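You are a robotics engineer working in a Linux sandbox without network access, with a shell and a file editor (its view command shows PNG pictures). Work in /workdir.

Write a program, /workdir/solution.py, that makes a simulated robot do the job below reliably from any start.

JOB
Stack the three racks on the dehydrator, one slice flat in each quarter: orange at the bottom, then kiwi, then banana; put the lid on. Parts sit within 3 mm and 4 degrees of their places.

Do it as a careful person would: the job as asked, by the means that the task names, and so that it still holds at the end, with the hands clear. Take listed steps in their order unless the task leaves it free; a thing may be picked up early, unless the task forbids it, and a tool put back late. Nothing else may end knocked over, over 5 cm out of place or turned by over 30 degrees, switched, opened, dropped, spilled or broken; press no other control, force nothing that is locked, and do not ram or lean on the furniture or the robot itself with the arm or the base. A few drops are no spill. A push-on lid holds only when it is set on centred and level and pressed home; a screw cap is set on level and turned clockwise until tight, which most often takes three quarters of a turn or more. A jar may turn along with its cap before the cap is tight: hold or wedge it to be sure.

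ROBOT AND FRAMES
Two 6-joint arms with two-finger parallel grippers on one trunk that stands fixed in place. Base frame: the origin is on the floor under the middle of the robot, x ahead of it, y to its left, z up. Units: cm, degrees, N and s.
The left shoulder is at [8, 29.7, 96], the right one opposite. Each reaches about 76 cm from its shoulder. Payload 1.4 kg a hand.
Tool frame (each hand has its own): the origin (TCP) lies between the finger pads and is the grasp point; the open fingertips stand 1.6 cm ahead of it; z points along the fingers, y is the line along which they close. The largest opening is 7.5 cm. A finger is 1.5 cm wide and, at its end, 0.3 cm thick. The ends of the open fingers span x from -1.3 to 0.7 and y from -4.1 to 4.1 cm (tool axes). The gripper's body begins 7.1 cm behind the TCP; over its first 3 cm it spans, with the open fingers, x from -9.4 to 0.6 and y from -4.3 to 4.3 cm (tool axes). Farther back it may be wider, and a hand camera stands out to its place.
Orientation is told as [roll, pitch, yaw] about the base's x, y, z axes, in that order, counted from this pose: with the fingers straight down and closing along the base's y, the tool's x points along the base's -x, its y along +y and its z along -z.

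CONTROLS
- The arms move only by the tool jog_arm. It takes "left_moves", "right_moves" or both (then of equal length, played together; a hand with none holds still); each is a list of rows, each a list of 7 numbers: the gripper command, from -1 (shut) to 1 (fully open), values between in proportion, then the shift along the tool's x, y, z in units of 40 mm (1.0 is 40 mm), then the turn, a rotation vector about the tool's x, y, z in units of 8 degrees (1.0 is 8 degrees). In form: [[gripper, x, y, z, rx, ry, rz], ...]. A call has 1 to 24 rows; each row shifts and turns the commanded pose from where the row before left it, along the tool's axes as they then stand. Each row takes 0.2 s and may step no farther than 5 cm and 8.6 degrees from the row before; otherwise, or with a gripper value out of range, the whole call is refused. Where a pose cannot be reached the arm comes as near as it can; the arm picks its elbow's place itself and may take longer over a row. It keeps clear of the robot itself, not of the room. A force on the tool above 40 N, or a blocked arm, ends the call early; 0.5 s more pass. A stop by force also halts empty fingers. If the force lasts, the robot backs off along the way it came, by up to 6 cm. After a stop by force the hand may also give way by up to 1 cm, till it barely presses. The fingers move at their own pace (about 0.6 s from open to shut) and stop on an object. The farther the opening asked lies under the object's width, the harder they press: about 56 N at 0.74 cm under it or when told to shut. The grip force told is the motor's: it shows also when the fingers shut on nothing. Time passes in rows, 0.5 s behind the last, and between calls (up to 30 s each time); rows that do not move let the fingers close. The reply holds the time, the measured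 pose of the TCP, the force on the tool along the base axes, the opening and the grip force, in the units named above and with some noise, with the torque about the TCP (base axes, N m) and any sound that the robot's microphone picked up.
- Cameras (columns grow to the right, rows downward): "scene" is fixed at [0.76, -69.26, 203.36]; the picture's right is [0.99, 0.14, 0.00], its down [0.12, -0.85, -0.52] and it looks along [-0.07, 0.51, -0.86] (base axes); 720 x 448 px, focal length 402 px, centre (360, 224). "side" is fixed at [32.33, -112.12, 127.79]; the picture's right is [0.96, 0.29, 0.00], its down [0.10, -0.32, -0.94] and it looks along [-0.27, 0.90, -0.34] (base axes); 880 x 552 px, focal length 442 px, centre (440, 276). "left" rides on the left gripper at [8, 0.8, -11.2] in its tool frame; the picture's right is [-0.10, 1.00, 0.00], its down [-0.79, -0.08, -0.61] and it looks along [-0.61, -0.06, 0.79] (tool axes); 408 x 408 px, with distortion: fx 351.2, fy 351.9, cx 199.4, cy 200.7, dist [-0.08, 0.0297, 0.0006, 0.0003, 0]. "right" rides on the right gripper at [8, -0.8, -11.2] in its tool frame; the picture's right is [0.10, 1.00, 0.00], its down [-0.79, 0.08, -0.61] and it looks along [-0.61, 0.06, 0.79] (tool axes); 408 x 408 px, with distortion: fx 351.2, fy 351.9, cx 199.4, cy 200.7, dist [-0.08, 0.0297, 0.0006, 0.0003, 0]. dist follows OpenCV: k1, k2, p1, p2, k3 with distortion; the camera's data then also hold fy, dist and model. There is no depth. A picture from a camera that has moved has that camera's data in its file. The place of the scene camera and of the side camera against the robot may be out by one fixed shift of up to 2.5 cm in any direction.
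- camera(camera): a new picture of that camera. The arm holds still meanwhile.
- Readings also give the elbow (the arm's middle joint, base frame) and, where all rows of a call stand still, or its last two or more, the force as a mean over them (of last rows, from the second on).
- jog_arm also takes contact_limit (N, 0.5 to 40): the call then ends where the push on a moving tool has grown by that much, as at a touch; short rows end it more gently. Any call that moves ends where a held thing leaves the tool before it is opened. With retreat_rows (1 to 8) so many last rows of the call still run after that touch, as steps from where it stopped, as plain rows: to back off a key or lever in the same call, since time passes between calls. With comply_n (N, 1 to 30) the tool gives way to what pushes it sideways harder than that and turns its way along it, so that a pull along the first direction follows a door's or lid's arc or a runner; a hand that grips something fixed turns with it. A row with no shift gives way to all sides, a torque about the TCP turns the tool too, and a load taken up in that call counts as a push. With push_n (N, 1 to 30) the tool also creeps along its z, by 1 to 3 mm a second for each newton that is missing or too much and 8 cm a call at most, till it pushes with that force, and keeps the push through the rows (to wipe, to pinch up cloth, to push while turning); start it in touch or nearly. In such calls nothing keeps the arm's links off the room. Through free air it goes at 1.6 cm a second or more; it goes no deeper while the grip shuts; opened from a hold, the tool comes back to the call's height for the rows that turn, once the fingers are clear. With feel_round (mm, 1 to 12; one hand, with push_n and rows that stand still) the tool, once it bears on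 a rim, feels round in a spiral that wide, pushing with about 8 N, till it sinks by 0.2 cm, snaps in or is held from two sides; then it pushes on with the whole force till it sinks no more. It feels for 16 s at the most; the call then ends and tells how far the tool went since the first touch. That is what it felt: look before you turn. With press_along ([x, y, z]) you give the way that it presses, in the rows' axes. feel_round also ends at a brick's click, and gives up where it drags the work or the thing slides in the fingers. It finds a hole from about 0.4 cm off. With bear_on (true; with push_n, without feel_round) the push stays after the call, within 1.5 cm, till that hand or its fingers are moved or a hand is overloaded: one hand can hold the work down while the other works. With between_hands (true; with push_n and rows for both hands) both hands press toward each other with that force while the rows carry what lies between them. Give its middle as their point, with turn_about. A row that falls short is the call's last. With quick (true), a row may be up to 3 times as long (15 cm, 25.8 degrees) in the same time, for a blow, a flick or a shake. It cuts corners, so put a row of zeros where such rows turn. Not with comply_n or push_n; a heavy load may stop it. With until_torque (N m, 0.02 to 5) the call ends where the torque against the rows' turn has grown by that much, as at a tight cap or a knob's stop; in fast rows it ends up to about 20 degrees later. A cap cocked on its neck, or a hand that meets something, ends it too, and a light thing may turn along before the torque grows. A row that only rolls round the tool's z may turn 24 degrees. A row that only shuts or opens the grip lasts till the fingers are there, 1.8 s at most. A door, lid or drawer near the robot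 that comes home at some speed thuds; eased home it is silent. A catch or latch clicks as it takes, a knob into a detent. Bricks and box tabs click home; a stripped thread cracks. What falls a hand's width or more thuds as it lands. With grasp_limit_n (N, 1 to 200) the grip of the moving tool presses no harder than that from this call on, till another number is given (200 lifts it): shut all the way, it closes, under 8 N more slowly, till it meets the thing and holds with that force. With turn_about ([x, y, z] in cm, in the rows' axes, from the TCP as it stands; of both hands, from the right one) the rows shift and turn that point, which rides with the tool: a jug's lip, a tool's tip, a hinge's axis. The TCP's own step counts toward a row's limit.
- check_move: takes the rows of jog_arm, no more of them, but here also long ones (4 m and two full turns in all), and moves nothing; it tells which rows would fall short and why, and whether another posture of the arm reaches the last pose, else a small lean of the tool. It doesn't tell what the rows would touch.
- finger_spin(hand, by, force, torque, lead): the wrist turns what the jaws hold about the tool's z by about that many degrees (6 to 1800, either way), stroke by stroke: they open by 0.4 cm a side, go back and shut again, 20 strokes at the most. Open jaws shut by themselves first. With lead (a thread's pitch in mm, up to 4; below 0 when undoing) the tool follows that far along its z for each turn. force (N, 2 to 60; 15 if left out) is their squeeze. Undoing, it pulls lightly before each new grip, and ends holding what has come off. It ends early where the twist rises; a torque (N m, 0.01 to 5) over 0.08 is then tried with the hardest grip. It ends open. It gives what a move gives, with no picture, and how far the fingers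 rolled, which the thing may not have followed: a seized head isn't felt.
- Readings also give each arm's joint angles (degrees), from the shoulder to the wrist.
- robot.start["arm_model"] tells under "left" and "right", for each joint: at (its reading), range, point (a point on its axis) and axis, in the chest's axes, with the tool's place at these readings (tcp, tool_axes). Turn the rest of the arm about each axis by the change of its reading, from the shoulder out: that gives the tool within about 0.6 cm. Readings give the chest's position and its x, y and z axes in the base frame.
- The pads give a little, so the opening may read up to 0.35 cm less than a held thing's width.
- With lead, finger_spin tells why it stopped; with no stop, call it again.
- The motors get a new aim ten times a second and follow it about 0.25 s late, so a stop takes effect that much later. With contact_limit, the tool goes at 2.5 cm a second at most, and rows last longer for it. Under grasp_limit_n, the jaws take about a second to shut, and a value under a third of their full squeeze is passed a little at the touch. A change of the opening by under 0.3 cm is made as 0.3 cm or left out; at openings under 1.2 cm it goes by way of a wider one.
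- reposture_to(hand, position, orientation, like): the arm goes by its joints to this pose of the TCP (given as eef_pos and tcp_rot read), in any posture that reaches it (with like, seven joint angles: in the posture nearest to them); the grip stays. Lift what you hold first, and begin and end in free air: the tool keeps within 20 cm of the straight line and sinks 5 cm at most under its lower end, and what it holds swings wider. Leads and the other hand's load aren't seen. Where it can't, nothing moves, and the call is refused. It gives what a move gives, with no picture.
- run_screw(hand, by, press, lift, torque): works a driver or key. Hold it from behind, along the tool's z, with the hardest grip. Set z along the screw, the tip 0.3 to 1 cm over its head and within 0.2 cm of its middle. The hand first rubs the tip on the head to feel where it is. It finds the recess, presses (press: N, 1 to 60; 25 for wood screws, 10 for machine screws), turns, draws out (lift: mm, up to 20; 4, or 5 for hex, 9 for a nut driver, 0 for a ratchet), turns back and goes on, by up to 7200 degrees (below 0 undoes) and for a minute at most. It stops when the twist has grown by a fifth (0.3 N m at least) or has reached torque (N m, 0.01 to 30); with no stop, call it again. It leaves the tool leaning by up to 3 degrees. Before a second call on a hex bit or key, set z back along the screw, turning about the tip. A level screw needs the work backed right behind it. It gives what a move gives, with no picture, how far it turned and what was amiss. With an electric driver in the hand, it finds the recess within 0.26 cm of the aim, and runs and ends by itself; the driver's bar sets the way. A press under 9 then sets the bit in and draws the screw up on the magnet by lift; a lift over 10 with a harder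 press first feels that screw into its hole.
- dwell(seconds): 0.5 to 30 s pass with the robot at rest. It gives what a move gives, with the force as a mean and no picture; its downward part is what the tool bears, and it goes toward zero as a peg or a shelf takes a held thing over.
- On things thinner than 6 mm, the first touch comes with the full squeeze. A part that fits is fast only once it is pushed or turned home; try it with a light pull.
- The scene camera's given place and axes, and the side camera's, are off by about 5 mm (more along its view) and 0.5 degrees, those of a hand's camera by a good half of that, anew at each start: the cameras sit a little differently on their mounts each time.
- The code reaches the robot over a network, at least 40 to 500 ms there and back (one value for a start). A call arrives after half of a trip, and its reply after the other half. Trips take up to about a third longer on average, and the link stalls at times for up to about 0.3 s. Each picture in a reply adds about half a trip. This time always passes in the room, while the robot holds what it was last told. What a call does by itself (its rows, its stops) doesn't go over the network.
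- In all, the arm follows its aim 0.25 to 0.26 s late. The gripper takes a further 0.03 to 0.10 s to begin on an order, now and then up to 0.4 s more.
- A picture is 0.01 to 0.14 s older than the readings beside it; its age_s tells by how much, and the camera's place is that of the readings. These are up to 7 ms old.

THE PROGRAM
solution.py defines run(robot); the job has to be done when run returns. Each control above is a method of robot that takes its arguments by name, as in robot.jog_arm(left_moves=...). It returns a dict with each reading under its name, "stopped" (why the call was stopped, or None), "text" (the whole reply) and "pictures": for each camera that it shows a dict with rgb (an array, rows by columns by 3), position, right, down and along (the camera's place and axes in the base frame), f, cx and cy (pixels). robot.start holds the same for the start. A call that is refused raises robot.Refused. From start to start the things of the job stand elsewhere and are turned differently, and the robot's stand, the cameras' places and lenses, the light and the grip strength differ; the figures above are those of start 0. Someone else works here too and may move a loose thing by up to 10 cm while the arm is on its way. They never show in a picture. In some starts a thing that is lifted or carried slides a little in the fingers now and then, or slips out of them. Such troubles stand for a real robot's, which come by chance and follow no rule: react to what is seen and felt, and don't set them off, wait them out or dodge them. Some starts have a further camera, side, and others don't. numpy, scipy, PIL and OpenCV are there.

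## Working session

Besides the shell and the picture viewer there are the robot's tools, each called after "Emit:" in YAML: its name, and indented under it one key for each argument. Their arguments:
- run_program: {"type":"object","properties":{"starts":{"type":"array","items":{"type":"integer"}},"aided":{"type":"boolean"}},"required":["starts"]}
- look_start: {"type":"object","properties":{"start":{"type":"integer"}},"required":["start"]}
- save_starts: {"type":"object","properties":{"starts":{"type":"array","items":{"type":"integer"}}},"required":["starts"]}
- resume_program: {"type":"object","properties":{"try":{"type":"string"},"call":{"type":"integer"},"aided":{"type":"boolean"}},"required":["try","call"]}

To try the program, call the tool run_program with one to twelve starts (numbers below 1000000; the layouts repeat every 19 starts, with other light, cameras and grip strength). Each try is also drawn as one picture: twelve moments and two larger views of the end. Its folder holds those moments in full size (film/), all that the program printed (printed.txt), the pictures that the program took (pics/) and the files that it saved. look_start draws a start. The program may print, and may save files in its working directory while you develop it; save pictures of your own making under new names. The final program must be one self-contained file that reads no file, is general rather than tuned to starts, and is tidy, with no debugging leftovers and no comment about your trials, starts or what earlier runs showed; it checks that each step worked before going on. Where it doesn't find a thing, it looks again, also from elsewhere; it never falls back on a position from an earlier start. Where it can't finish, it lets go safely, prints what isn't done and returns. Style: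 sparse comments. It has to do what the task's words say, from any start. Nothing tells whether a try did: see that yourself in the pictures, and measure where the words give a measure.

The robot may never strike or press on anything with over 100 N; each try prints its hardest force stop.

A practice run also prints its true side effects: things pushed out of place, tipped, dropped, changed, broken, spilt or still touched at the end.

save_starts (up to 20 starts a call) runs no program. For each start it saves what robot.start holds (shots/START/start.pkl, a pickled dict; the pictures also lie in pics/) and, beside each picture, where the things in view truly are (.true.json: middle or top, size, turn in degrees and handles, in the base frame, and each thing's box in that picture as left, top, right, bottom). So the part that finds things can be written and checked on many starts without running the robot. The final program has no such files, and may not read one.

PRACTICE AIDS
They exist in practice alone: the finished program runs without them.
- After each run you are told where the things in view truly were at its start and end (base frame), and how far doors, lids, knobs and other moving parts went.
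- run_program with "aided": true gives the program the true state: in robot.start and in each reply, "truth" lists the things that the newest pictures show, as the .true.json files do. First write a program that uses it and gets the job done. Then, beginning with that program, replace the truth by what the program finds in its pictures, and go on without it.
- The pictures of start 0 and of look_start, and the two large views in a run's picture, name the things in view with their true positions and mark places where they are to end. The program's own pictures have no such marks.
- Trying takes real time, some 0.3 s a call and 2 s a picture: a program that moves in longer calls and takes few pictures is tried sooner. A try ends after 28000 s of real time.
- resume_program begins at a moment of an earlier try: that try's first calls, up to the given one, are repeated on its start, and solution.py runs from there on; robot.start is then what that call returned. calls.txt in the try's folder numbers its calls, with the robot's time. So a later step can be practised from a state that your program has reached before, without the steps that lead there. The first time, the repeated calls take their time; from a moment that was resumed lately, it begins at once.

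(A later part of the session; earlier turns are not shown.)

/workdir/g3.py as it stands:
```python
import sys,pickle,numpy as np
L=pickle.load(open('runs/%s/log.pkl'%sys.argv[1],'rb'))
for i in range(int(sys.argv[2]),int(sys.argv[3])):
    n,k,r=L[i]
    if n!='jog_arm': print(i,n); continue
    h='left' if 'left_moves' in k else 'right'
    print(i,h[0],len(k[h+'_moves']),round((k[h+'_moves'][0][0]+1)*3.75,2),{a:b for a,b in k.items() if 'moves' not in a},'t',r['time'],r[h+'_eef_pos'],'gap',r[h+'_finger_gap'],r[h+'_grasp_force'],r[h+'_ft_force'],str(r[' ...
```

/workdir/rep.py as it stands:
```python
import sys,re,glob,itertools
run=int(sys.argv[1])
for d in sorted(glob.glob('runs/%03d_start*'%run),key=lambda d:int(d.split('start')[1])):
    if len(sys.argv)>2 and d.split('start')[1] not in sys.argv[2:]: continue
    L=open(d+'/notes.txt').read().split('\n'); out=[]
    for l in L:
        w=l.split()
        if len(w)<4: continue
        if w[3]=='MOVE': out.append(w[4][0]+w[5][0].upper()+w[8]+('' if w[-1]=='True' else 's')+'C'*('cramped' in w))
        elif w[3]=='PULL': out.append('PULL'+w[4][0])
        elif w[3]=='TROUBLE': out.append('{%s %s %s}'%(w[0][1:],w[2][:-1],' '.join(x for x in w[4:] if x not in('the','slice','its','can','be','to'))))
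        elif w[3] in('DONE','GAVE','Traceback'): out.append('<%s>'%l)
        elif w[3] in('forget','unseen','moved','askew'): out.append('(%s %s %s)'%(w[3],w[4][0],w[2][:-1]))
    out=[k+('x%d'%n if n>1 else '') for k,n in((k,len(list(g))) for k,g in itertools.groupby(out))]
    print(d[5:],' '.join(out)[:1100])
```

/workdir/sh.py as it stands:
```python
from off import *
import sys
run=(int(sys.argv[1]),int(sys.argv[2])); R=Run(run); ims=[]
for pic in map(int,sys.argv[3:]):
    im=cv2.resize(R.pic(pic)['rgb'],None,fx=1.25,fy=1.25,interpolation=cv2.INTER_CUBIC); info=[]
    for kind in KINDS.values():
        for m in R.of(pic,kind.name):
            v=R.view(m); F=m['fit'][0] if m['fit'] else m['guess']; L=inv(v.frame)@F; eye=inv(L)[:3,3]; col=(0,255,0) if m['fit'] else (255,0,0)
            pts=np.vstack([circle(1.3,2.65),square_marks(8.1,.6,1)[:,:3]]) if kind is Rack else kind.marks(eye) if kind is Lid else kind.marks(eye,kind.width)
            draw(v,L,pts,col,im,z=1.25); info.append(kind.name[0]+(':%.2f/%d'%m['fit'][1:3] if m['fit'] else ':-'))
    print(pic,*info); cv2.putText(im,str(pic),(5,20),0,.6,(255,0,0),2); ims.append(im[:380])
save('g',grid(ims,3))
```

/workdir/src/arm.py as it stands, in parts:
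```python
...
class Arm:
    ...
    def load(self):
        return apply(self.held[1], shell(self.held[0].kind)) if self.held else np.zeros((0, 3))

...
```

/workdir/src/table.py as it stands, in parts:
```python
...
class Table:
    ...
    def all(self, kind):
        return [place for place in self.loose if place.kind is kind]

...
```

Emit:
run_program:
  starts: [3,4,17,19,24,26,28,31,32,33,34,35]
  aided: true

```text
start 3: the program ran to its end; ended at 1233 s after 755 calls; force stops 0; side effects: none; picture: runs/028_start3/film.png
truly, at the start (base frame, cm): dehydrator base middle [55.7, 9.7, 78.2], turned 179.0 degrees; drying rack middle [48.6, 34.1, 76.0], turned -99.0 degrees; orange slice middle [56.1, -8.2, 75.0], turned 90.0 degrees; orange slice middle [56.1, -15.6, 75.0], turned 140.0 degrees; orange slice middle [56.1, -23.0, 75.0], turned -170.0 degrees; orange slice middle [56.1, -30.4, 75.0], turned -120.0 degrees; drying rack middle [72.0, 34.9, 76.0], turned 167.0 degrees; kiwi slice middle [49.1, -8.2, 75.0], turned 90.0 degrees; kiwi slice middle [49.1, -15.6, 75.0], turned 140.0 degrees; kiwi slice middle [49.1, -23.0, 75.0], turned -170.0 degrees; kiwi slice middle [49.1, -30.4, 75.0], turned -120.0 degrees; drying rack middle [53.5, 60.7, 76.0], turned 144.0 degrees; banana slice middle [43.1, -8.2, 75.1], turned 90.0 degrees; banana slice middle [43.1, -15.6, 75.1], turned 140.0 degrees; banana slice middle [43.1, -23.0, 75.1], turned -170.0 degrees; banana slice middle [41.0, -31.9, 75.1], turned 151.0 degrees
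truly, at the end (base frame, cm): dehydrator base middle [55.7, 9.7, 78.2], turned 179.0 degrees; drying rack middle [55.7, 9.6, 87.1], turned 179.0 degrees; orange slice middle [59.9, 5.3, 82.7], turned 44.0 degrees; orange slice middle [60.1, 13.8, 82.7], turned -156.0 degrees; orange slice middle [51.1, 5.3, 82.7], turned 146.0 degrees; orange slice middle [51.4, 14.0, 82.7], turned -25.0 degrees; drying rack middle [55.8, 9.6, 90.4], turned 179.0 degrees; kiwi slice middle [51.5, 14.1, 86.0], turned 148.0 degrees; kiwi slice middle [60.0, 5.1, 86.0], turned 159.0 degrees; kiwi slice middle [51.3, 5.4, 86.0], turned -142.0 degrees; kiwi slice middle [60.2, 13.8, 86.0], turned -90.0 degrees; drying rack middle [55.7, 9.6, 83.8], turned 89.0 degrees; banana slice middle [51.3, 14.2, 89.4], turned 134.0 degrees; banana slice middle [51.2, 5.4, 89.4], turned 164.0 degrees; banana slice middle [60.2, 13.9, 89.4], turned -117.0 degrees; banana slice middle [60.1, 5.2, 89.4], turned -127.0 degrees

start 4: the program ran to its end; ended at 958 s after 532 calls; force stops 0; side effects: none; picture: runs/028_start4/film.png
truly, at the start (base frame, cm): dehydrator base middle [49.3, 18.4, 78.2], turned -115.0 degrees; drying rack middle [57.2, 41.3, 76.0], turned -120.0 degrees; orange slice middle [43.7, 2.5, 75.0], turned 58.0 degrees; orange slice middle [39.8, -3.8, 75.0], turned 108.0 degrees; orange slice middle [35.9, -10.1, 75.0], turned 158.0 degrees; orange slice middle [32.0, -16.4, 75.0], turned -152.0 degrees; drying rack middle [77.0, 28.9, 76.0], turned 140.0 degrees; kiwi slice middle [37.7, 6.2, 75.0], turned 58.0 degrees; kiwi slice middle [33.8, -0.1, 75.0], turned 108.0 degrees; kiwi slice middle [29.9, -6.4, 75.0], turned 158.0 degrees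; kiwi slice middle [26.1, -12.7, 75.0], turned -152.0 degrees; drying rack middle [75.2, 57.7, 76.0], turned -53.0 degrees; banana slice middle [30.7, 9.6, 75.1], turned -147.0 degrees; banana slice middle [28.7, 3.1, 75.1], turned 108.0 degrees; banana slice middle [24.8, -3.2, 75.1], turned 158.0 degrees; banana slice middle [21.0, -9.5, 75.1], turned -152.0 degrees
truly, at the end (base frame, cm): dehydrator base middle [49.3, 18.4, 78.2], turned -115.0 degrees; drying rack middle [49.3, 18.4, 83.8], turned -115.0 degrees; orange slice middle [47.3, 24.1, 82.7], turned -177.0 degrees; orange slice middle [51.4, 12.5, 82.7], turned 138.0 degrees; orange slice middle [55.1, 20.3, 82.7], turned -61.0 degrees; drying rack middle [49.4, 18.5, 90.4], turned 154.0 degrees; kiwi slice middle [43.5, 16.4, 86.0], turned 148.0 degrees; kiwi slice middle [47.3, 24.2, 86.0], turned 153.0 degrees; kiwi slice middle [55.2, 20.5, 86.0], turned -127.0 degrees; kiwi slice middle [51.4, 12.5, 86.0], turned -143.0 degrees; drying rack middle [49.4, 18.4, 87.1], turned -115.0 degrees; banana slice middle [51.3, 12.7, 89.4], turned -143.0 degrees; banana slice middle [55.2, 20.4, 89.4], turned 148.0 degrees; banana slice middle [47.3, 24.3, 89.4], turned -148.0 degrees; banana slice middle [43.4, 16.5, 89.4], turned -100.0 degrees; dehydrator lid middle [49.3, 18.5, 93.6], turned 154.0 degrees

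start 17: the program ran to its end; ended at 1191 s after 644 calls; force stops 0; side effects: none; picture: runs/028_start17/film.png
truly, at the start (base frame, cm): dehydrator base middle [53.8, 21.7, 78.2], turned -106.0 degrees; drying rack middle [53.9, 42.9, 76.0], turned -101.0 degrees; orange slice middle [57.9, 4.8, 75.0], turned 81.0 degrees; orange slice middle [56.7, -2.5, 75.0], turned 131.0 degrees; orange slice middle [55.5, -9.8, 75.0], turned -179.0 degrees; orange slice middle [54.4, -17.1, 75.0], turned -129.0 degrees; drying rack middle [77.8, 41.2, 76.0], turned -92.0 degrees; kiwi slice middle [51.0, 5.9, 75.0], turned 81.0 degrees; kiwi slice middle [49.8, -1.4, 75.0], turned 131.0 degrees; kiwi slice middle [48.6, -8.7, 75.0], turned -179.0 degrees; kiwi slice middle [47.5, -16.0, 75.0], turned -129.0 degrees; drying rack middle [64.1, 73.0, 76.0], turned -47.0 degrees; banana slice middle [45.0, 6.9, 75.1], turned 81.0 degrees; banana slice middle [41.5, -1.5, 75.1], turned 93.0 degrees; banana slice middle [42.0, -9.5, 75.1], turned 158.0 degrees; banana slice middle [39.6, -16.5, 75.1], turned -108.0 degrees
truly, at the end (base frame, cm): dehydrator base middle [53.8, 21.7, 78.2], turned -106.0 degrees; drying rack middle [53.7, 21.6, 83.8], turned -106.0 degrees; orange slice middle [59.2, 24.4, 82.7], turned -120.0 degrees; orange slice middle [48.4, 18.7, 82.7], turned 175.0 degrees; drying rack middle [53.7, 21.6, 90.4], turned -107.0 degrees; kiwi slice middle [48.3, 18.7, 86.0], turned 84.0 degrees; kiwi slice middle [50.7, 27.2, 86.0], turned 164.0 degrees; kiwi slice middle [56.7, 16.3, 86.0], turned -171.0 degrees; kiwi slice middle [59.4, 24.6, 86.0], turned -66.0 degrees; drying rack middle [53.8, 21.6, 87.1], turned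 -106.0 degrees; banana slice middle [50.7, 27.0, 89.4], turned 109.0 degrees; banana slice middle [48.2, 18.7, 89.4], turned 85.0 degrees; banana slice middle [56.7, 16.2, 89.4], turned 176.0 degrees; banana slice middle [59.1, 24.5, 89.4], turned -85.0 degrees; dehydrator lid middle [53.7, 21.7, 93.6], turned 74.0 degrees

start 19: the program ran to its end; ended at 991 s after 581 calls; force stops 0; side effects: none; picture: runs/028_start19/film.png
truly, at the start (base frame, cm): dehydrator base middle [49.5, 28.6, 78.2], turned 95.0 degrees; drying rack middle [44.2, 48.3, 76.0], turned -81.0 degrees; orange slice middle [55.4, 11.0, 75.0], turned 97.0 degrees; orange slice middle [56.3, 3.7, 75.0], turned 147.0 degrees; orange slice middle [57.2, -3.7, 75.0], turned -163.0 degrees; orange slice middle [69.5, -11.7, 74.5], turned -106.0 degrees; drying rack middle [65.8, 59.0, 76.0], turned -84.0 degrees; kiwi slice middle [48.4, 10.2, 75.0], turned 97.0 degrees; kiwi slice middle [49.3, 2.8, 75.0], turned 147.0 degrees; kiwi slice middle [50.3, -4.5, 75.0], turned -163.0 degrees; kiwi slice middle [51.2, -11.9, 75.0], turned -113.0 degrees; drying rack middle [40.6, 77.7, 76.0], turned -77.0 degrees; banana slice middle [40.7, 6.4, 75.1], turned 14.0 degrees; banana slice middle [41.4, 0.5, 75.1], turned 44.0 degrees; banana slice middle [44.3, -5.3, 75.1], turned -163.0 degrees; banana slice middle [45.2, -12.6, 75.1], turned -113.0 degrees
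truly, at the end (base frame, cm): dehydrator base middle [55.1, 29.4, 78.2], turned 95.0 degrees; drying rack middle [55.1, 29.5, 83.8], turned -175.0 degrees; orange slice middle [50.3, 33.4, 82.7], turned 162.0 degrees; orange slice middle [59.8, 25.6, 82.7], turned 136.0 degrees; orange slice middle [59.0, 34.2, 82.7], turned -83.0 degrees; orange slice middle [51.2, 24.7, 82.7], turned -75.0 degrees; drying rack middle [55.1, 29.4, 90.4], turned -85.0 degrees; kiwi slice middle [51.1, 24.7, 86.0], turned 132.0 degrees; kiwi slice middle [50.3, 33.4, 86.0], turned -168.0 degrees; kiwi slice middle [59.1, 34.2, 86.0], turned -89.0 degrees; kiwi slice middle [59.9, 25.4, 86.0], turned -99.0 degrees; drying rack middle [55.1, 29.4, 87.1], turned -175.0 degrees; banana slice middle [50.4, 33.3, 89.4], turned 9.0 degrees; banana slice middle [51.2, 24.5, 89.4], turned 29.0 degrees; banana slice middle [59.2, 34.0, 89.4], turned -118.0 degrees; banana slice middle [59.9, 25.4, 89.4], turned -78.0 degrees

start 24: the program ran to its end; ended at 962 s after 506 calls; force stops 0; side effects: none; picture: runs/028_start24/film.png
truly, at the start (base frame, cm): dehydrator base middle [44.5, 38.1, 78.2], turned -112.0 degrees; drying rack middle [46.7, 61.3, 76.0], turned -99.0 degrees; orange slice middle [45.8, 20.5, 75.0], turned 79.0 degrees; orange slice middle [44.4, 13.2, 75.0], turned 129.0 degrees; orange slice middle [43.0, 5.9, 75.0], turned 179.0 degrees; orange slice middle [50.8, -6.5, 74.5], turned 113.0 degrees; drying rack middle [70.3, 64.1, 76.0], turned 12.0 degrees; kiwi slice middle [38.9, 21.8, 75.0], turned 79.0 degrees; kiwi slice middle [37.5, 14.5, 75.0], turned 129.0 degrees; kiwi slice middle [36.1, 7.2, 75.0], turned 179.0 degrees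; kiwi slice middle [34.7, 0.0, 75.0], turned -131.0 degrees; drying rack middle [48.7, 84.9, 76.0], turned -169.0 degrees; banana slice middle [33.0, 22.9, 75.1], turned 79.0 degrees; banana slice middle [31.6, 15.6, 75.1], turned 129.0 degrees; banana slice middle [30.2, 8.4, 75.1], turned 179.0 degrees; banana slice middle [28.8, 1.1, 75.1], turned -131.0 degrees
truly, at the end (base frame, cm): dehydrator base middle [44.5, 38.1, 78.2], turned -112.0 degrees; drying rack middle [44.6, 38.1, 83.8], turned -112.0 degrees; orange slice middle [42.2, 43.8, 82.7], turned 166.0 degrees; orange slice middle [50.2, 40.4, 82.7], turned -128.0 degrees; orange slice middle [47.0, 32.5, 82.7], turned 85.0 degrees; drying rack middle [44.6, 38.1, 87.1], turned -22.0 degrees; kiwi slice middle [38.9, 35.6, 86.0], turned 144.0 degrees; kiwi slice middle [42.1, 43.8, 86.0], turned -173.0 degrees; kiwi slice middle [50.3, 40.5, 86.0], turned -123.0 degrees; kiwi slice middle [47.0, 32.4, 86.0], turned -43.0 degrees; drying rack middle [44.5, 38.2, 90.4], turned 158.0 degrees; banana slice middle [47.0, 32.4, 89.4], turned 97.0 degrees; banana slice middle [50.2, 40.5, 89.4], turned 172.0 degrees; banana slice middle [42.1, 43.7, 89.4], turned -113.0 degrees; banana slice middle [38.8, 35.6, 89.4], turned -63.0 degrees; dehydrator lid middle [44.5, 38.1, 93.6], turned -112.0 degrees

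start 26: the program ran to its end; ended at 1033 s after 574 calls; force stops 0; side effects: none; picture: runs/028_start26/film.png
truly, at the start (base frame, cm): dehydrator base middle [55.0, 19.4, 78.2], turned -98.0 degrees; drying rack middle [53.1, 42.4, 76.0], turned -23.0 degrees; orange slice middle [56.0, 3.2, 75.0], turned 79.0 degrees; orange slice middle [54.5, -4.1, 75.0], turned 129.0 degrees; orange slice middle [53.1, -11.4, 75.0], turned 179.0 degrees; orange slice middle [60.8, -21.7, 74.5], turned -1.0 degrees; drying rack middle [76.8, 43.3, 76.0], turned -98.0 degrees; kiwi slice middle [49.1, 4.5, 75.0], turned 79.0 degrees; kiwi slice middle [47.7, -2.8, 75.0], turned 129.0 degrees; kiwi slice middle [46.2, -10.0, 75.0], turned 179.0 degrees; kiwi slice middle [44.8, -17.3, 75.0], turned -131.0 degrees; drying rack middle [59.4, 64.4, 76.0], turned -97.0 degrees; banana slice middle [43.0, 7.5, 75.1], turned 60.0 degrees; banana slice middle [41.6, 0.6, 75.1], turned -97.0 degrees; banana slice middle [40.4, -8.9, 75.1], turned 179.0 degrees; banana slice middle [38.9, -16.1, 75.1], turned -131.0 degrees
truly, at the end (base frame, cm): dehydrator base middle [55.0, 19.4, 78.2], turned -98.0 degrees; drying rack middle [55.1, 19.5, 83.8], turned -98.0 degrees; orange slice middle [58.7, 14.6, 82.7], turned 116.0 degrees; orange slice middle [50.1, 15.7, 82.7], turned -170.0 degrees; orange slice middle [51.3, 24.3, 82.7], turned 65.0 degrees; drying rack middle [55.2, 19.6, 90.4], turned -98.0 degrees; kiwi slice middle [51.4, 24.4, 86.0], turned 117.0 degrees; kiwi slice middle [50.2, 15.8, 86.0], turned 151.0 degrees; kiwi slice middle [60.1, 23.3, 86.0], turned -129.0 degrees; kiwi slice middle [58.9, 14.6, 86.0], turned -109.0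 degrees; drying rack middle [55.2, 19.6, 87.1], turned -98.0 degrees; banana slice middle [51.5, 24.6, 89.4], turned 133.0 degrees; banana slice middle [59.0, 14.6, 89.4], turned -74.0 degrees; banana slice middle [50.2, 15.7, 89.4], turned -149.0 degrees; banana slice middle [60.2, 23.1, 89.4], turned -88.0 degrees; dehydrator lid middle [55.2, 19.5, 93.6], turned -98.0 degrees

start 28: the program ran to its end; ended at 849 s after 446 calls; force stops 0; side effects: none; picture: runs/028_start28/film.png
truly, at the start (base frame, cm): dehydrator base middle [40.5, 39.7, 78.2], turned -90.0 degrees; drying rack middle [43.2, 60.3, 76.0], turned -98.0 degrees; orange slice middle [46.3, 20.5, 75.0], turned 79.0 degrees; orange slice middle [44.9, 13.2, 75.0], turned 129.0 degrees; orange slice middle [43.6, 5.9, 75.0], turned 179.0 degrees; orange slice middle [42.2, -1.4, 75.0], turned -131.0 degrees; drying rack middle [64.8, 63.0, 76.0], turned -98.0 degrees; kiwi slice middle [39.4, 21.8, 75.0], turned 79.0 degrees; kiwi slice middle [38.1, 14.5, 75.0], turned 129.0 degrees; kiwi slice middle [36.7, 7.2, 75.0], turned 179.0 degrees; kiwi slice middle [35.3, -0.1, 75.0], turned -131.0 degrees; drying rack middle [45.1, 81.2, 76.0], turned -99.0 degrees; banana slice middle [33.5, 22.9, 75.1], turned 79.0 degrees; banana slice middle [32.2, 15.6, 75.1], turned 129.0 degrees; banana slice middle [30.8, 8.3, 75.1], turned 179.0 degrees; banana slice middle [29.4, 1.0, 75.1], turned -131.0 degrees
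truly, at the end (base frame, cm): dehydrator base middle [40.5, 39.7, 78.2], turned -90.0 degrees; drying rack middle [40.6, 39.7, 83.8], turned -90.0 degrees; orange slice middle [36.1, 35.4, 82.7], turned -146.0 degrees; orange slice middle [36.2, 44.1, 82.7], turned 164.0 degrees; orange slice middle [45.0, 35.3, 82.7], turned -123.0 degrees; drying rack middle [40.5, 39.8, 90.4], turned -90.0 degrees; kiwi slice middle [45.0, 44.0, 86.0], turned 89.0 degrees; kiwi slice middle [36.1, 44.1, 86.0], turned 179.0 degrees; kiwi slice middle [44.9, 35.3, 86.0], turned 179.0 degrees; kiwi slice middle [36.2, 35.4, 86.0], turned -27.0 degrees; drying rack middle [40.6, 39.8, 87.1], turned -90.0 degrees; banana slice middle [36.2, 44.2, 89.4], turned 114.0 degrees; banana slice middle [45.0, 44.2, 89.4], turned 179.0 degrees; banana slice middle [44.9, 35.3, 89.4], turned -132.0 degrees; banana slice middle [36.1, 35.4, 89.4], turned -75.0 degrees; dehydrator lid middle [40.6, 39.8, 93.6], turned 180.0 degrees

start 31: the program ran to its end; ended at 928 s after 490 calls; force stops 0; side effects: none; picture: runs/028_start31/film.png
truly, at the start (base frame, cm): dehydrator base middle [56.8, 2.7, 78.2], turned -93.0 degrees; drying rack middle [55.1, 24.4, 76.0], turned -89.0 degrees; orange slice middle [57.9, -15.3, 75.0], turned 89.0 degrees; orange slice middle [57.8, -22.7, 75.0], turned 139.0 degrees; orange slice middle [57.6, -30.1, 75.0], turned -171.0 degrees; orange slice middle [57.5, -37.5, 75.0], turned -121.0 degrees; drying rack middle [77.0, 26.1, 76.0], turned -97.0 degrees; kiwi slice middle [50.9, -15.1, 75.0], turned 89.0 degrees; kiwi slice middle [50.8, -22.5, 75.0], turned 139.0 degrees; kiwi slice middle [50.6, -29.9, 75.0],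 turned -171.0 degrees; kiwi slice middle [50.5, -37.3, 75.0], turned -121.0 degrees; drying rack middle [56.1, 48.6, 76.0], turned 91.0 degrees; banana slice middle [42.7, -17.5, 75.1], turned -107.0 degrees; banana slice middle [42.6, -23.7, 75.1], turned 151.0 degrees; banana slice middle [44.6, -29.8, 75.1], turned -171.0 degrees; banana slice middle [44.5, -37.2, 75.1], turned -121.0 degrees
truly, at the end (base frame, cm): dehydrator base middle [53.9, 2.5, 78.2], turned -93.0 degrees; drying rack middle [53.8, 2.5, 83.8], turned -93.0 degrees; orange slice middle [58.4, 6.5, 82.7], turned 88.0 degrees; orange slice middle [49.1, -1.7, 82.7], turned 97.0 degrees; orange slice middle [49.6, 7.3, 82.7], turned -144.0 degrees; orange slice middle [57.9, -2.0, 82.7], turned -11.0 degrees; drying rack middle [77.0, 26.1, 76.0], turned -97.0 degrees; kiwi slice middle [50.9, -15.1, 75.0], turned 89.0 degrees; kiwi slice middle [49.8, 7.2, 86.0], turned 144.0 degrees; kiwi slice middle [58.2, -1.9, 86.0], turned -178.0 degrees; kiwi slice middle [49.5, -1.5, 86.0], turned 178.0 degrees; drying rack middle [53.9, 2.6, 87.1], turned -3.0 degrees; banana slice middle [42.7, -17.5, 75.1], turned -107.0 degrees; banana slice middle [42.6, -23.7, 75.1], turned 151.0 degrees; banana slice middle [44.6, -29.8, 75.1], turned -171.0 degrees; banana slice middle [44.5, -37.2, 75.1], turned -121.0 degrees
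gave up the kiwi lies elsewhere

start 32: the program ran to its end; ended at 866 s after 505 calls; force stops 0; side effects: none; picture: runs/028_start32/film.png
truly, at the start (base frame, cm): dehydrator base middle [40.8, 37.3, 78.2], turned -99.0 degrees; drying rack middle [41.1, 58.1, 76.0], turned -92.0 degrees; orange slice middle [46.7, 19.7, 75.0], turned 85.0 degrees; orange slice middle [46.1, 12.3, 75.0], turned 135.0 degrees; orange slice middle [45.4, 4.9, 75.0], turned -175.0 degrees; orange slice middle [46.2, -3.7, 75.0], turned -155.0 degrees; drying rack middle [63.2, 63.5, 76.0], turned -99.0 degrees; kiwi slice middle [39.8, 20.3, 75.0], turned 85.0 degrees; kiwi slice middle [39.1, 12.9, 75.0], turned 135.0 degrees; kiwi slice middle [38.5, 5.5, 75.0], turned -175.0 degrees; kiwi slice middle [37.8, -1.8, 75.0], turned -125.0 degrees; drying rack middle [43.6, 78.7, 76.0], turned -94.0 degrees; banana slice middle [33.8, 20.8, 75.1], turned 85.0 degrees; banana slice middle [33.1, 13.4, 75.1], turned 135.0 degrees; banana slice middle [32.5, 6.1, 75.1], turned -175.0 degrees; banana slice middle [31.9, -1.3, 75.1], turned -125.0 degrees
truly, at the end (base frame, cm): dehydrator base middle [40.8, 37.3, 78.2], turned -99.0 degrees; drying rack middle [40.9, 37.3, 83.8], turned -99.0 degrees; orange slice middle [45.8, 40.9, 82.7], turned 81.0 degrees; orange slice middle [37.2, 42.4, 82.7], turned 115.0 degrees; orange slice middle [44.4, 32.3, 82.7], turned 160.0 degrees; orange slice middle [35.8, 33.7, 82.7], turned -74.0 degrees; drying rack middle [40.9, 37.3, 90.4], turned -99.0 degrees; kiwi slice middle [37.3, 42.3, 86.0], turned 45.0 degrees; kiwi slice middle [35.8, 33.7, 86.0], turned -159.0 degrees; kiwi slice middle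 [45.8, 40.8, 86.0], turned -99.0 degrees; kiwi slice middle [44.5, 32.2, 86.0], turned -125.0 degrees; drying rack middle [40.8, 37.3, 87.1], turned -99.0 degrees; banana slice middle [37.2, 42.3, 89.4], turned 115.0 degrees; banana slice middle [45.9, 40.9, 89.4], turned 173.0 degrees; banana slice middle [44.4, 32.3, 89.4], turned -140.0 degrees; banana slice middle [35.7, 33.7, 89.4], turned -70.0 degrees

start 33: the program ran to its end; ended at 1088 s after 675 calls; force stops 1, the hardest at 40 N; side effects: none; picture: runs/028_start33/film.png
truly, at the start (base frame, cm): dehydrator base middle [55.0, 11.9, 78.2], turned 1.0 degrees; drying rack middle [50.8, 35.0, 76.0], turned -98.0 degrees; orange slice middle [55.0, -5.7, 75.0], turned 81.0 degrees; orange slice middle [53.9, -13.0, 75.0], turned 131.0 degrees; orange slice middle [52.7, -20.3, 75.0], turned -179.0 degrees; orange slice middle [51.6, -27.6, 75.0], turned -129.0 degrees; drying rack middle [74.9, 34.9, 76.0], turned 81.0 degrees; kiwi slice middle [48.1, -4.6, 75.0], turned 81.0 degrees; kiwi slice middle [46.9, -11.9, 75.0], turned 131.0 degrees; kiwi slice middle [45.8, -19.2, 75.0], turned -179.0 degrees; kiwi slice middle [44.7, -26.6, 75.0], turned -129.0 degrees; drying rack middle [56.1, 54.7, 76.0], turned -99.0 degrees; banana slice middle [42.1, -3.7, 75.1], turned 81.0 degrees; banana slice middle [41.0, -11.0, 75.1], turned 131.0 degrees; banana slice middle [39.9, -18.3, 75.1], turned -179.0 degrees; banana slice middle [38.8, -25.7, 75.1], turned -129.0 degrees
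truly, at the end (base frame, cm): dehydrator base middle [55.0, 11.9, 78.2], turned 1.0 degrees; drying rack middle [55.1, 12.0, 83.8], turned -179.0 degrees; orange slice middle [59.4, 16.4, 82.7], turned 135.0 degrees; orange slice middle [59.5, 7.7, 82.7], turned 137.0 degrees; orange slice middle [50.6, 7.5, 82.7], turned 152.0 degrees; orange slice middle [50.7, 16.3, 82.7], turned -87.0 degrees; drying rack middle [55.0, 12.0, 90.4], turned 90.0 degrees; kiwi slice middle [50.7, 16.4, 86.0], turned 153.0 degrees; kiwi slice middle [59.5, 16.5, 86.0], turned -163.0 degrees; kiwi slice middle [59.5, 7.7, 86.0], turned -157.0 degrees; kiwi slice middle [50.8, 7.5, 86.0], turned -121.0 degrees; drying rack middle [55.1, 12.1, 87.1], turned -179.0 degrees; banana slice middle [50.6, 16.3, 89.4], turned 117.0 degrees; banana slice middle [50.5, 7.6, 89.4], turned 157.0 degrees; banana slice middle [59.4, 16.4, 89.4], turned -119.0 degrees; banana slice middle [59.3, 7.7, 89.4], turned -103.0 degrees

start 34: the program ran to its end; ended at 810 s after 501 calls; force stops 0; side effects: none; picture: runs/028_start34/film.png
truly, at the start (base frame, cm): dehydrator base middle [52.0, 30.3, 78.2], turned -96.0 degrees; drying rack middle [50.4, 51.8, 76.0], turned -96.0 degrees; orange slice middle [55.0, 12.2, 75.0], turned 89.0 degrees; orange slice middle [54.9, 4.8, 75.0], turned 139.0 degrees; orange slice middle [54.8, -2.6, 75.0], turned -171.0 degrees; orange slice middle [54.7, -10.0, 75.0], turned -121.0 degrees; drying rack middle [71.6, 53.1, 76.0], turned -99.0 degrees; kiwi slice middle [48.0, 12.3, 75.0], turned 89.0 degrees; kiwi slice middle [47.9, 4.9, 75.0], turned 139.0 degrees; kiwi slice middle [47.8, -2.5, 75.0], turned -171.0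 degrees; kiwi slice middle [47.7, -9.9, 75.0], turned -121.0 degrees; drying rack middle [50.4, 72.3, 76.0], turned -90.0 degrees; banana slice middle [40.7, 11.2, 75.1], turned 47.0 degrees; banana slice middle [41.9, 5.0, 75.1], turned 139.0 degrees; banana slice middle [41.8, -2.4, 75.1], turned -171.0 degrees; banana slice middle [41.7, -9.8, 75.1], turned -121.0 degrees
truly, at the end (base frame, cm): dehydrator base middle [52.0, 30.3, 78.2], turned -96.0 degrees; drying rack middle [52.0, 30.3, 83.8], turned -96.0 degrees; orange slice middle [47.2, 26.4, 82.7], turned 23.0 degrees; orange slice middle [48.1, 35.1, 82.7], turned -167.0 degrees; orange slice middle [56.0, 25.5, 82.7], turned 168.0 degrees; orange slice middle [56.8, 34.1, 82.7], turned -42.0 degrees; drying rack middle [52.0, 30.3, 90.4], turned -96.0 degrees; kiwi slice middle [56.9, 34.2, 86.0], turned 163.0 degrees; kiwi slice middle [47.3, 26.4, 86.0], turned 152.0 degrees; kiwi slice middle [48.1, 35.1, 86.0], turned -128.0 degrees; kiwi slice middle [55.9, 25.5, 86.0], turned -113.0 degrees; drying rack middle [52.1, 30.3, 87.1], turned -96.0 degrees; banana slice middle [47.2, 26.4, 89.4], turned 50.0 degrees; banana slice middle [48.1, 35.1, 89.4], turned -175.0 degrees; banana slice middle [55.9, 25.5, 89.4], turned -137.0 degrees; banana slice middle [56.9, 34.2, 89.4], turned -76.0 degrees

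start 35: the program ran to its end; ended at 809 s after 507 calls; force stops 0; side effects: none; picture: runs/028_start35/film.png
truly, at the start (base frame, cm): dehydrator base middle [49.5, 29.9, 78.2], turned 88.0 degrees; drying rack middle [47.9, 50.4, 76.0], turned -90.0 degrees; orange slice middle [56.0, 14.1, 75.0], turned 92.0 degrees; orange slice middle [56.2, 6.8, 75.0], turned 142.0 degrees; orange slice middle [56.4, -0.6, 75.0], turned -168.0 degrees; orange slice middle [56.7, -8.0, 75.0], turned -118.0 degrees; drying rack middle [69.6, 56.5, 76.0], turned -86.0 degrees; kiwi slice middle [49.0, 13.9, 75.0], turned 92.0 degrees; kiwi slice middle [49.2, 6.5, 75.0], turned 142.0 degrees; kiwi slice middle [49.4, -0.9, 75.0], turned -168.0 degrees; kiwi slice middle [49.7, -8.3, 75.0], turned -118.0 degrees; drying rack middle [48.3, 75.8, 76.0], turned -87.0 degrees; banana slice middle [40.9, 12.5, 75.1], turned -148.0 degrees; banana slice middle [43.2, 6.3, 75.1], turned 142.0 degrees; banana slice middle [43.4, -1.1, 75.1], turned -168.0 degrees; banana slice middle [43.4, -6.2, 75.1], turned 176.0 degrees
truly, at the end (base frame, cm): dehydrator base middle [49.5, 29.9, 78.2], turned 88.0 degrees; drying rack middle [49.5, 29.8, 83.8], turned -92.0 degrees; orange slice middle [44.9, 25.7, 82.7], turned 24.0 degrees; orange slice middle [45.2, 34.3, 82.7], turned -166.0 degrees; orange slice middle [53.7, 25.4, 82.7], turned 175.0 degrees; orange slice middle [53.9, 34.0, 82.7], turned -41.0 degrees; drying rack middle [49.4, 29.9, 90.4], turned -92.0 degrees; kiwi slice middle [45.1, 25.5, 86.0], turned 149.0 degrees; kiwi slice middle [45.3, 34.3, 86.0], turned 179.0 degrees; kiwi slice middle [53.7, 25.3, 86.0], turned -169.0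 degrees; kiwi slice middle [54.0, 34.0, 86.0], turned -36.0 degrees; drying rack middle [49.5, 29.8, 87.1], turned -92.0 degrees; banana slice middle [54.0, 34.1, 89.4], turned -145.0 degrees; banana slice middle [44.9, 25.6, 89.4], turned 164.0 degrees; banana slice middle [45.1, 34.4, 89.4], turned -120.0 degrees; banana slice middle [53.7, 25.3, 89.4], turned -153.0 degrees
```

```bash
cd /workdir; python3 rep.py 28 | cut -c1-700; python3 fin.py 28 | cut -c1-250
```

```text
028_start3 rL28 oR32 oR48s (unseen a p37) oL36 oR44s oL36 oR44s oL36x2 oL24 rL28 kL28 (forget b p76) kL36 kR28 kR12s kL28 rL40 bL20 bL28 bL40 bR28s {637 p118 something is too near banana} bR12sC bL36 lR52s lL36 (moved l p133) {727 p133 lid lies elsewhere} lL36 <[753 1226 p138] DONE>
028_start4 rL20 oL28x2 oL24 oL0 oL28 PULLr rL28 kL28x2 kL24 kL4 PULLr rL28 bL12 bL24 bL28 bL0 lR12s lL20 (moved l p111) {506 p111 lid lies elsewhere} lL20 <[531 953 p116] DONE>
028_start17 rL16 (moved r p26) {63 p26 rack lies elsewhere} rL16 oL32 oL36 oR40s oL32 oR36s oL28x3 PULLr rL28 kL24 kL28 kL24 kL32 PULLr rL28 bL16 bL28 bL16 (unseen a p115) bL32sC bL28 PULLl lR44s lL24 <[643 1186 p136] DONE>
028_start19 (moved d p3) rL20 oL32 oL36 oL32 oR44s oL24 oL32x2 rL28 kL24x2 kL28 kL36 PULLr rL28 bL28 bL32 bL20 bL16 PULLl lL56s lL28 <[580 987 p121] DONE>
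028_start24 rL16 oL28 oL0 oL28 (unseen o p40) oL20 PULLr rL28 kL24 kL0 kL12x2 PULLr rL28 bL12x3 bL16 lL28 <[505 958 p108] DONE>
028_start26 rL16 (moved r p26) {62 p26 rack lies elsewhere} rL16 oL32x2 oL36 oR32s oL24 rL36 kL24 kL12 kL28 kL32 PULLr rL28 bL16 bL28x2 bL12 lR52s (moved l p107) {509 p107 lid lies elsewhere} PULLl lR52s lL28 <[573 1028 p120] DONE>
028_start28 rL12 (moved r p26) {64 p26 rack lies elsewhere} rL12 oL0 oL28 oL0 {128 p40 orange lies elsewhere} oL0 oL28x2 rL40 kL4 kL28 kL24 kL28 PULLr rL28 bL12x4 lL36 <[445 846 p105] DONE>
028_start31 rL28 PULLb oR28 oR32 oR48s (unseen a p43) oL32 oR36 oL36x2 oL36s oL32 rL28 kR28 kR32 kR40 kL40 {455 p96 kiwi lies elsewhere} kL36 {457 p97 kiwi lies elsewhere} kR48s {462 p98 kiwi lies elsewhere} kL36 {466 p99 kiwi lies elsewhere} kR48s {471 p100 kiwi lies elsewhere} kL36 {475 p101 kiwi lies elsewhere} kR48s {480 p102 kiwi lies elsewhere} kL36 {484 p103 kiwi lies elsewhere} kR48s {489 p104 kiwi lies elsewhere} <[489 923 p104] GAVE UP the kiwi lies elsewhere>
028_start32 rL12 (moved r p26) {63 p26 rack lies elsewhere} rL12 oL28 oL0 oL32 oL28s {165 p47 something is too near orange} oL28s oL0 rL32 kL24 kL4 kL28x2 rL40 bL12x4 lL40 <[504 863 p109] DONE>
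028_start33 rL24 (moved r p26) {62 p26 rack lies elsewhere} rL20 oL36 oR36 oR28s oL36 oR16s {199 p49 orange lies elsewhere} oR16s oL32 oL24 rL32 kL24 {303 p69 left arm was stopped on way} kL24 kL32 kL36 kR12s kL28 PULLr rL28 {469 p97 left arm was stopped on way} rL28 bL24 bL16 bL32 bL36 lR52s lL32 <[674 1083 p134] DONE>
028_start34 rL12 oL32 oL24 oL36 oL24 rL32 kL24 kL28 kL24 kL28 PULLr rL28 bL16 bL12 bL28x2 PULLl lR56s bL16 lL24 <[500 806 p114] DONE>
028_start35 rL12 oL32 oL28 oL36x2 rL32 (moved r p48) {184 p48 rack lies elsewhere} rL32 kL24x2 kL4 kL28 PULLr rL28 bL12x2 bL24x2 PULLl lL56s lL20 {476 p106 left arm was stopped on way} lL20 (askew l p109) <[506 805 p112] DONE>
3 R83.8(-0,1,0d,t0) o1.9/1.2 o1.2/2.1 o1.4/1.7 o0.6/1.6 | R87.1(-0,1,0d,t0) k1.1/1.2 k0.4/1.4 k1.2/0.6 k1.1/2.1 | R90.4(-1,1,0d,t0) b2.4/1.1 b1.8/0.4 b0.6/1.1 b0.6/1.1
4 R83.8(0,0,0d,t0) o0.8/0.8 o1.7/1.7 o0.8/0.8 o2.2/2.2 | R87.1(-0,1,0d,t0) k1.4/1.2 k0.3/1.2 k0.3/0.8 k1.4/0.8 | R90.4(-1,0,-1d,t0) b1.3/1.7 b1.3/1.4 b1.0/1.4 b1.4/2.3
17 R83.8(1,-1,0d,t0) o2.2/1.0 o0.8/2.1 o2.2/3.0 o1.6/0.2 | R87.1(1,0,0d,t0) k1.3/0.8 k2.1/1.3 k1.6/1.0 k1.8/2.1 | R90.4(1,-1,-1d,t0) b1.2/1.5 b0.3/1.8 b1.2/1.3 b0.7/2.3
19 R83.8(1,-0,0d,t0) o1.0/0.6 o0.9/1.9 o0.9/1.0 o1.0/0.9 | R87.1(0,0,0d,t0) k0.5/0.5 k0.6/0.6 k0.6/0.6 k0.6/0.6 | R90.4(0,0,0d,t0) b0.9/0.9 b1.8/1.8 b1.9/1.9 b0.6/0.6
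24 R83.8(-0,1,0d,t0) o1.3/0.8 o0.2/1.2 o1.6/1.2 o1.0/1.3 | R87.1(-0,1,0d,t0) k0.8/1.3 k0.8/0.2 k0.2/1.0 k0.2/0.8 | R90.4(-1,-0,0d,t0) b1.3/0.8 b1.2/0.2 b2.0/1.0 b1.8/0.8
26 R83.8(-1,1,0d,t0) o1.5/0.9 o1.4/1.5 o0.9/0.5 o1.6/0.5 | R87.1(-2,2,0d,t0) k1.6/1.4 k0.9/1.9 k0.5/2.3 k0.6/2.3 | R90.4(-2,2,0d,t0) b0.6/3.4 b0.9/3.1 b1.8/1.5 b2.3/2.5
28 R83.8(0,1,0d,t0) o1.1/0.8 o1.4/0.8 o0.3/0.8 o0.3/1.2 | R87.1(-1,1,0d,t0) k1.8/1.4 k1.4/0.3 k1.4/0.3 k0.3/1.1 | R90.4(-1,0,0d,t0) b0.8/1.4 b1.2/1.7 b1.2/0.3 b0.3/0.8
31 R83.8(0,-1,0d,t0) o1.4/1.8 o1.1/2.0 o2.0/2.5 o1.1/1.8 | R87.1(-1,-0,0d,t0) k0.4/1.1 k1.9/2.6 k2.1/2.5
32 R83.8(-0,1,0d,t0) o1.2/0.4 o1.1/1.0 o1.4/0.4 o1.0/0.4 | R87.1(0,0,0d,t0) k1.4/1.4 k0.4/0.4 k1.4/1.4 k1.1/1.1 | R90.4(-0,1,0d,t0) b0.6/0.4 b0.4/1.0 b1.4/0.4 b1.9/1.0
33 R83.8(1,1,0d,t0) o0.6/1.1 o0.6/1.1 o2.0/1.1 o0.6/1.8 | R87.1(1,2,0d,t0) k0.6/2.5 k1.1/2.4 k1.1/1.1 k1.4/1.2 | R90.4(0,1,-1d,t0) b0.8/1.1 b1.2/2.5 b0.3/1.1 b1.1/1.9
34 R83.8(0,0,0d,t0) o0.1/0.1 o0.1/0.1 o1.0/1.0 o1.0/1.0 | R87.1(-0,1,0d,t0) k0.1/0.9 k0.1/1.1 k1.0/0.1 k1.0/0.1 | R90.4(0,0,0d,t0) b0.1/0.1 b0.1/0.1 b0.1/0.1 b0.9/0.9
35 R83.8(-1,-0,0d,t0) o1.4/0.7 o0.8/1.5 o1.3/0.4 o1.3/1.8 | R87.1(-1,-0,0d,t0) k1.5/2.2 k0.4/1.3 k0.4/0.7 k0.4/1.3 | R90.4(-0,1,0d,t0) b0.7/0.4 b0.8/1.0 b0.8/1.8 b1.0/0.7
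```

```bash
cd /workdir && for s in 17 26 28 32; do grep -E "found rack|moved|seen rack" runs/028_start$s/notes.txt | head -5 | cut -c1-130; done; grep -h -E "moved lid" runs/02[78]_start*/notes.txt | cut -c1-100; grep -B3 -A4 STOP runs/028_start33/notes.txt | cut -c1-210
```

```text
[44 87 p18] found rack 0.53 0.91 570 [78.36 40.93 74.39] 0.14
[44 87 p18] found rack 0.57 0.91 540 [64.82 72.98 74.68] 0.49
[44 87 p18] found rack 0.42 0.84 243 [52.7  43.3  74.11] 0.56
[63 155 p26] moved rack [  0.3 -15.    0.3   0.   -0.1  -0.1]
[67 162 p28] seen rack [ 0.2 -0.3  0.1 -0.  -0.1 -0. ] err[ 3. -1. -1.] t0
[44 85 p18] found rack 0.68 0.99 656 [76.47 43.57 74.42] 0.25
[44 85 p18] found rack 0.72 1.00 796 [59.08 65.03 74.57] 0.76
[44 85 p18] found rack 0.49 0.85 304 [51.08 43.72 74.07] 0.91
[62 151 p26] moved rack [  0.3 -15.1   1.2  -0.1  -0.1  -0. ]
[66 159 p28] seen rack [ 0.1 -0.2  0.1 -0.  -0.   0. ] err[-5.  4. -1.] t0
[45 85 p18] found rack 0.72 0.91 729 [65.33 62.79 74.74] 0.40
[45 85 p18] found rack 0.74 0.97 803 [45.75 81.47 74.94] 0.84
[45 85 p18] found rack 0.66 0.93 624 [43.42 60.55 74.56] 0.70
[64 152 p26] moved rack [ 2.3 28.2 -0.3 -0.  -0.1  0. ]
[68 160 p28] seen rack [-0.1 -0.3 -0.1 -0.1 -0.1 -0. ] err[ 4. -1.  2.] t0
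[45 85 p18] found rack 0.72 1.00 768 [62.68 63.74 74.77] 0.45
[45 85 p18] found rack 0.74 1.00 832 [42.98 78.95 74.77] 0.58
[45 85 p18] found rack 0.45 0.74 260 [38.91 58.11 74.43] 0.39
[63 149 p26] moved rack [  1.9 -13.9  -0.4  -0.1  -0.    0.1]
[67 157 p28] seen rack [ 0.1  0.2 -0.3  0.  -0.1  0. ] err[-7. -0.  1.] t0
[509 884 p107] moved lid [18.  58.3  0.1 -0.3 -0.5  4.6]
[727 1186 p133] moved lid [-1.3  1.9  0.4 -0.1 -0.1 30.1]
[506 913 p111] moved lid [  0.2   0.4  -0.6   0.    0.  -30. ]
[302 518 p69] sits [-0.05 -0.07 -0.08] [-0.09 -0.08 -0.06 -0.07] T[55.1, 11.8, 83.8] 1 t0 T[55.0, 11.9, 78.2] 1 t0
[302 518 p69] ck
[302 518 p69] MOVE kiwi left 6.44 lean 24 [47.78 -4.67 75.57] to [50.41 16.12 86.57]  True
[303 524 p69] STOP stopped in row 15 (left hand): the force on the tool passed its limit at 40 N (the readings are from after the stop); the commanded pose is now the measured one
[303 524 p69] TROUBLE the left arm was stopped on its way
[304 525 p69] ck
[304 525 p69] MOVE kiwi left 6.44 lean 24 [47.78 -4.67 75.57] to [50.41 16.12 86.57]  True
[306 529 p70] seen kiwi [ 0.   0.   0.1 -0.   0.   0. ] err[-2.  1. -0.] t0
--
[359 602 p78] MOVE kiwi left 5.63 lean 36 [ 45.62 -19.15  75.62] to [59.34  7.58 86.62]  True
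[361 609 p79] seen kiwi [ 0.   0.   0.7 -0.1  0.  -0. ] err[-2.  0.  1.] t0
[366 616 p79] at grasp [ 0.4 -0.4  0.1 -0.1  0.1 -0.2] lag [ 2.3 -2.8 -1.5  0.4  0.3  0.2] F [-1.7, 1.5, 0.5]
[368 619 p79] STOP stopped in row 1 (left hand): the held thing left the tool; the commanded pose is now the measured one
[368 619 p79] pinch 4.54 4.25 1.20
[372 626 p80] load 1.00 34 [ 0.3 -0.   2.3 -0.1 -0.3 -0. ] err[-1.  0.  1.] t0 0.20
[372 626 p80] rack [ 0.5  0.8  0.3  0.   0.  -0. ]
[377 632 p81] load 0.89 32 [-1.9 -0.2  0.7 -0.2  0.  -0. ] err[-3. -1.  1.] t0 1.50
--
[460 766 p96] MOVE rack left 6.82 lean 28 [61.82 34.49 74.39] to [54.94 11.87 88.79]  True
[462 771 p97] seen rack [-0.7 -0.1  0.3  0.  -0.1 -0. ] err[-1. -2.  0.] t0
[465 776 p97] at grasp [ 0.1 -1.1  0.9  0.3  0.1  0.3] lag [ 0.5 -0.4  1.4  0.2  0.1  0.2] F [-2.0, -0.2, 0.4]
[469 783 p97] STOP stopped in row 10 (left hand): the held thing left the tool; the commanded pose is now the measured one
[469 783 p97] SOUND heard: thud
[469 783 p97] TROUBLE the left arm was stopped on its way
[471 785 p97] lost rack [60.69 33.91 93.56]
[472 786 p97] ck
```

```bash
cd /workdir && cat > mv2.py <<'E'
import pickle,glob,sys,numpy as np
name,lo,hi=sys.argv[1],int(sys.argv[2]),int(sys.argv[3])
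for d in sys.argv[4:]:
    L=pickle.load(open('runs/%s/log.pkl'%d,'rb')); known=[np.array(t['centre']) for t in L[max(lo-1,0)][2]['truth'] if name in t['name']]; out=[]
    for i,(n,k,r) in list(enumerate(L))[lo:hi]:
        for t in r.get('truth',[]):
            if name in t['name'] and all(np.linalg.norm(c-t['centre'])>.15 for c in known): known.append(np.array(t['centre'])); out.append('%d%s'%(i,t['centre']))
    print(d,*out[:12])
E
python3 mv2.py rack 0 64 028_start17 028_start26 028_start28 028_start32; python3 mv2.py e 302 305 028_start33; python3 g3.py 028_start33 301 306; python3 sh.py 28 28 25 26 27; grep -n -E "rack" runs/028_start28/notes.txt | head -9 | cut -c1-150
```

```text
028_start17
028_start26
028_start28 63[40.3, 61.0, 76.0]
028_start32
028_start33
301 l 8 7.5 {'grasp_limit_n': 200} t 518.0 [50.48, 13.42, 93.5] gap 7.49 0.0 [-2.0, 0.6, -0.8] None
302 camera
303 l 15 5.7 {'grasp_limit_n': 200} t 524.0 [46.57, -2.35, 84.02] gap 5.69 0.0 [-0.5, 0.3, 0.5] stopped in row 15 (left hand): the force on the tool passed its limit at 40 N (the readings are from after the
304 l 1 5.7 {} t 524.8 [46.79, -2.32, 86.79] gap 5.69 0.1 [-0.8, 0.4, -0.9] None
305 l 8 5.7 {'grasp_limit_n': 200} t 529.2 [46.8, -2.53, 82.5] gap 5.69 0.0 [0.3, -1.1, 0.8] None
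25
26 r:1.00/572
27
15:[45 85 p18] found rack 0.72 0.91 729 [65.33 62.79 74.74] 0.40
16:[45 85 p18] found rack 0.74 0.97 803 [45.75 81.47 74.94] 0.84
17:[45 85 p18] found rack 0.66 0.93 624 [43.42 60.55 74.56] 0.70
21:[62 148 p25] MOVE rack left 7.69 lean 12 [43.41 60.39 74.47] to [40.8  39.69 82.27]  True
22:[64 152 p26] moved rack [ 2.3 28.2 -0.3 -0.  -0.1  0. ]
23:[64 152 p26] TROUBLE the rack lies elsewhere
25:[66 156 p27] MOVE rack left 7.66 lean 12 [40.68 60.99 74.61] to [40.82 39.68 82.41]  True
26:[68 160 p28] seen rack [-0.1 -0.3 -0.1 -0.1 -0.1 -0. ] err[ 4. -1.  2.] t0
41:[98 214 p33] rack [0.6 0.1 0.3 0.  0.  0.2]
```

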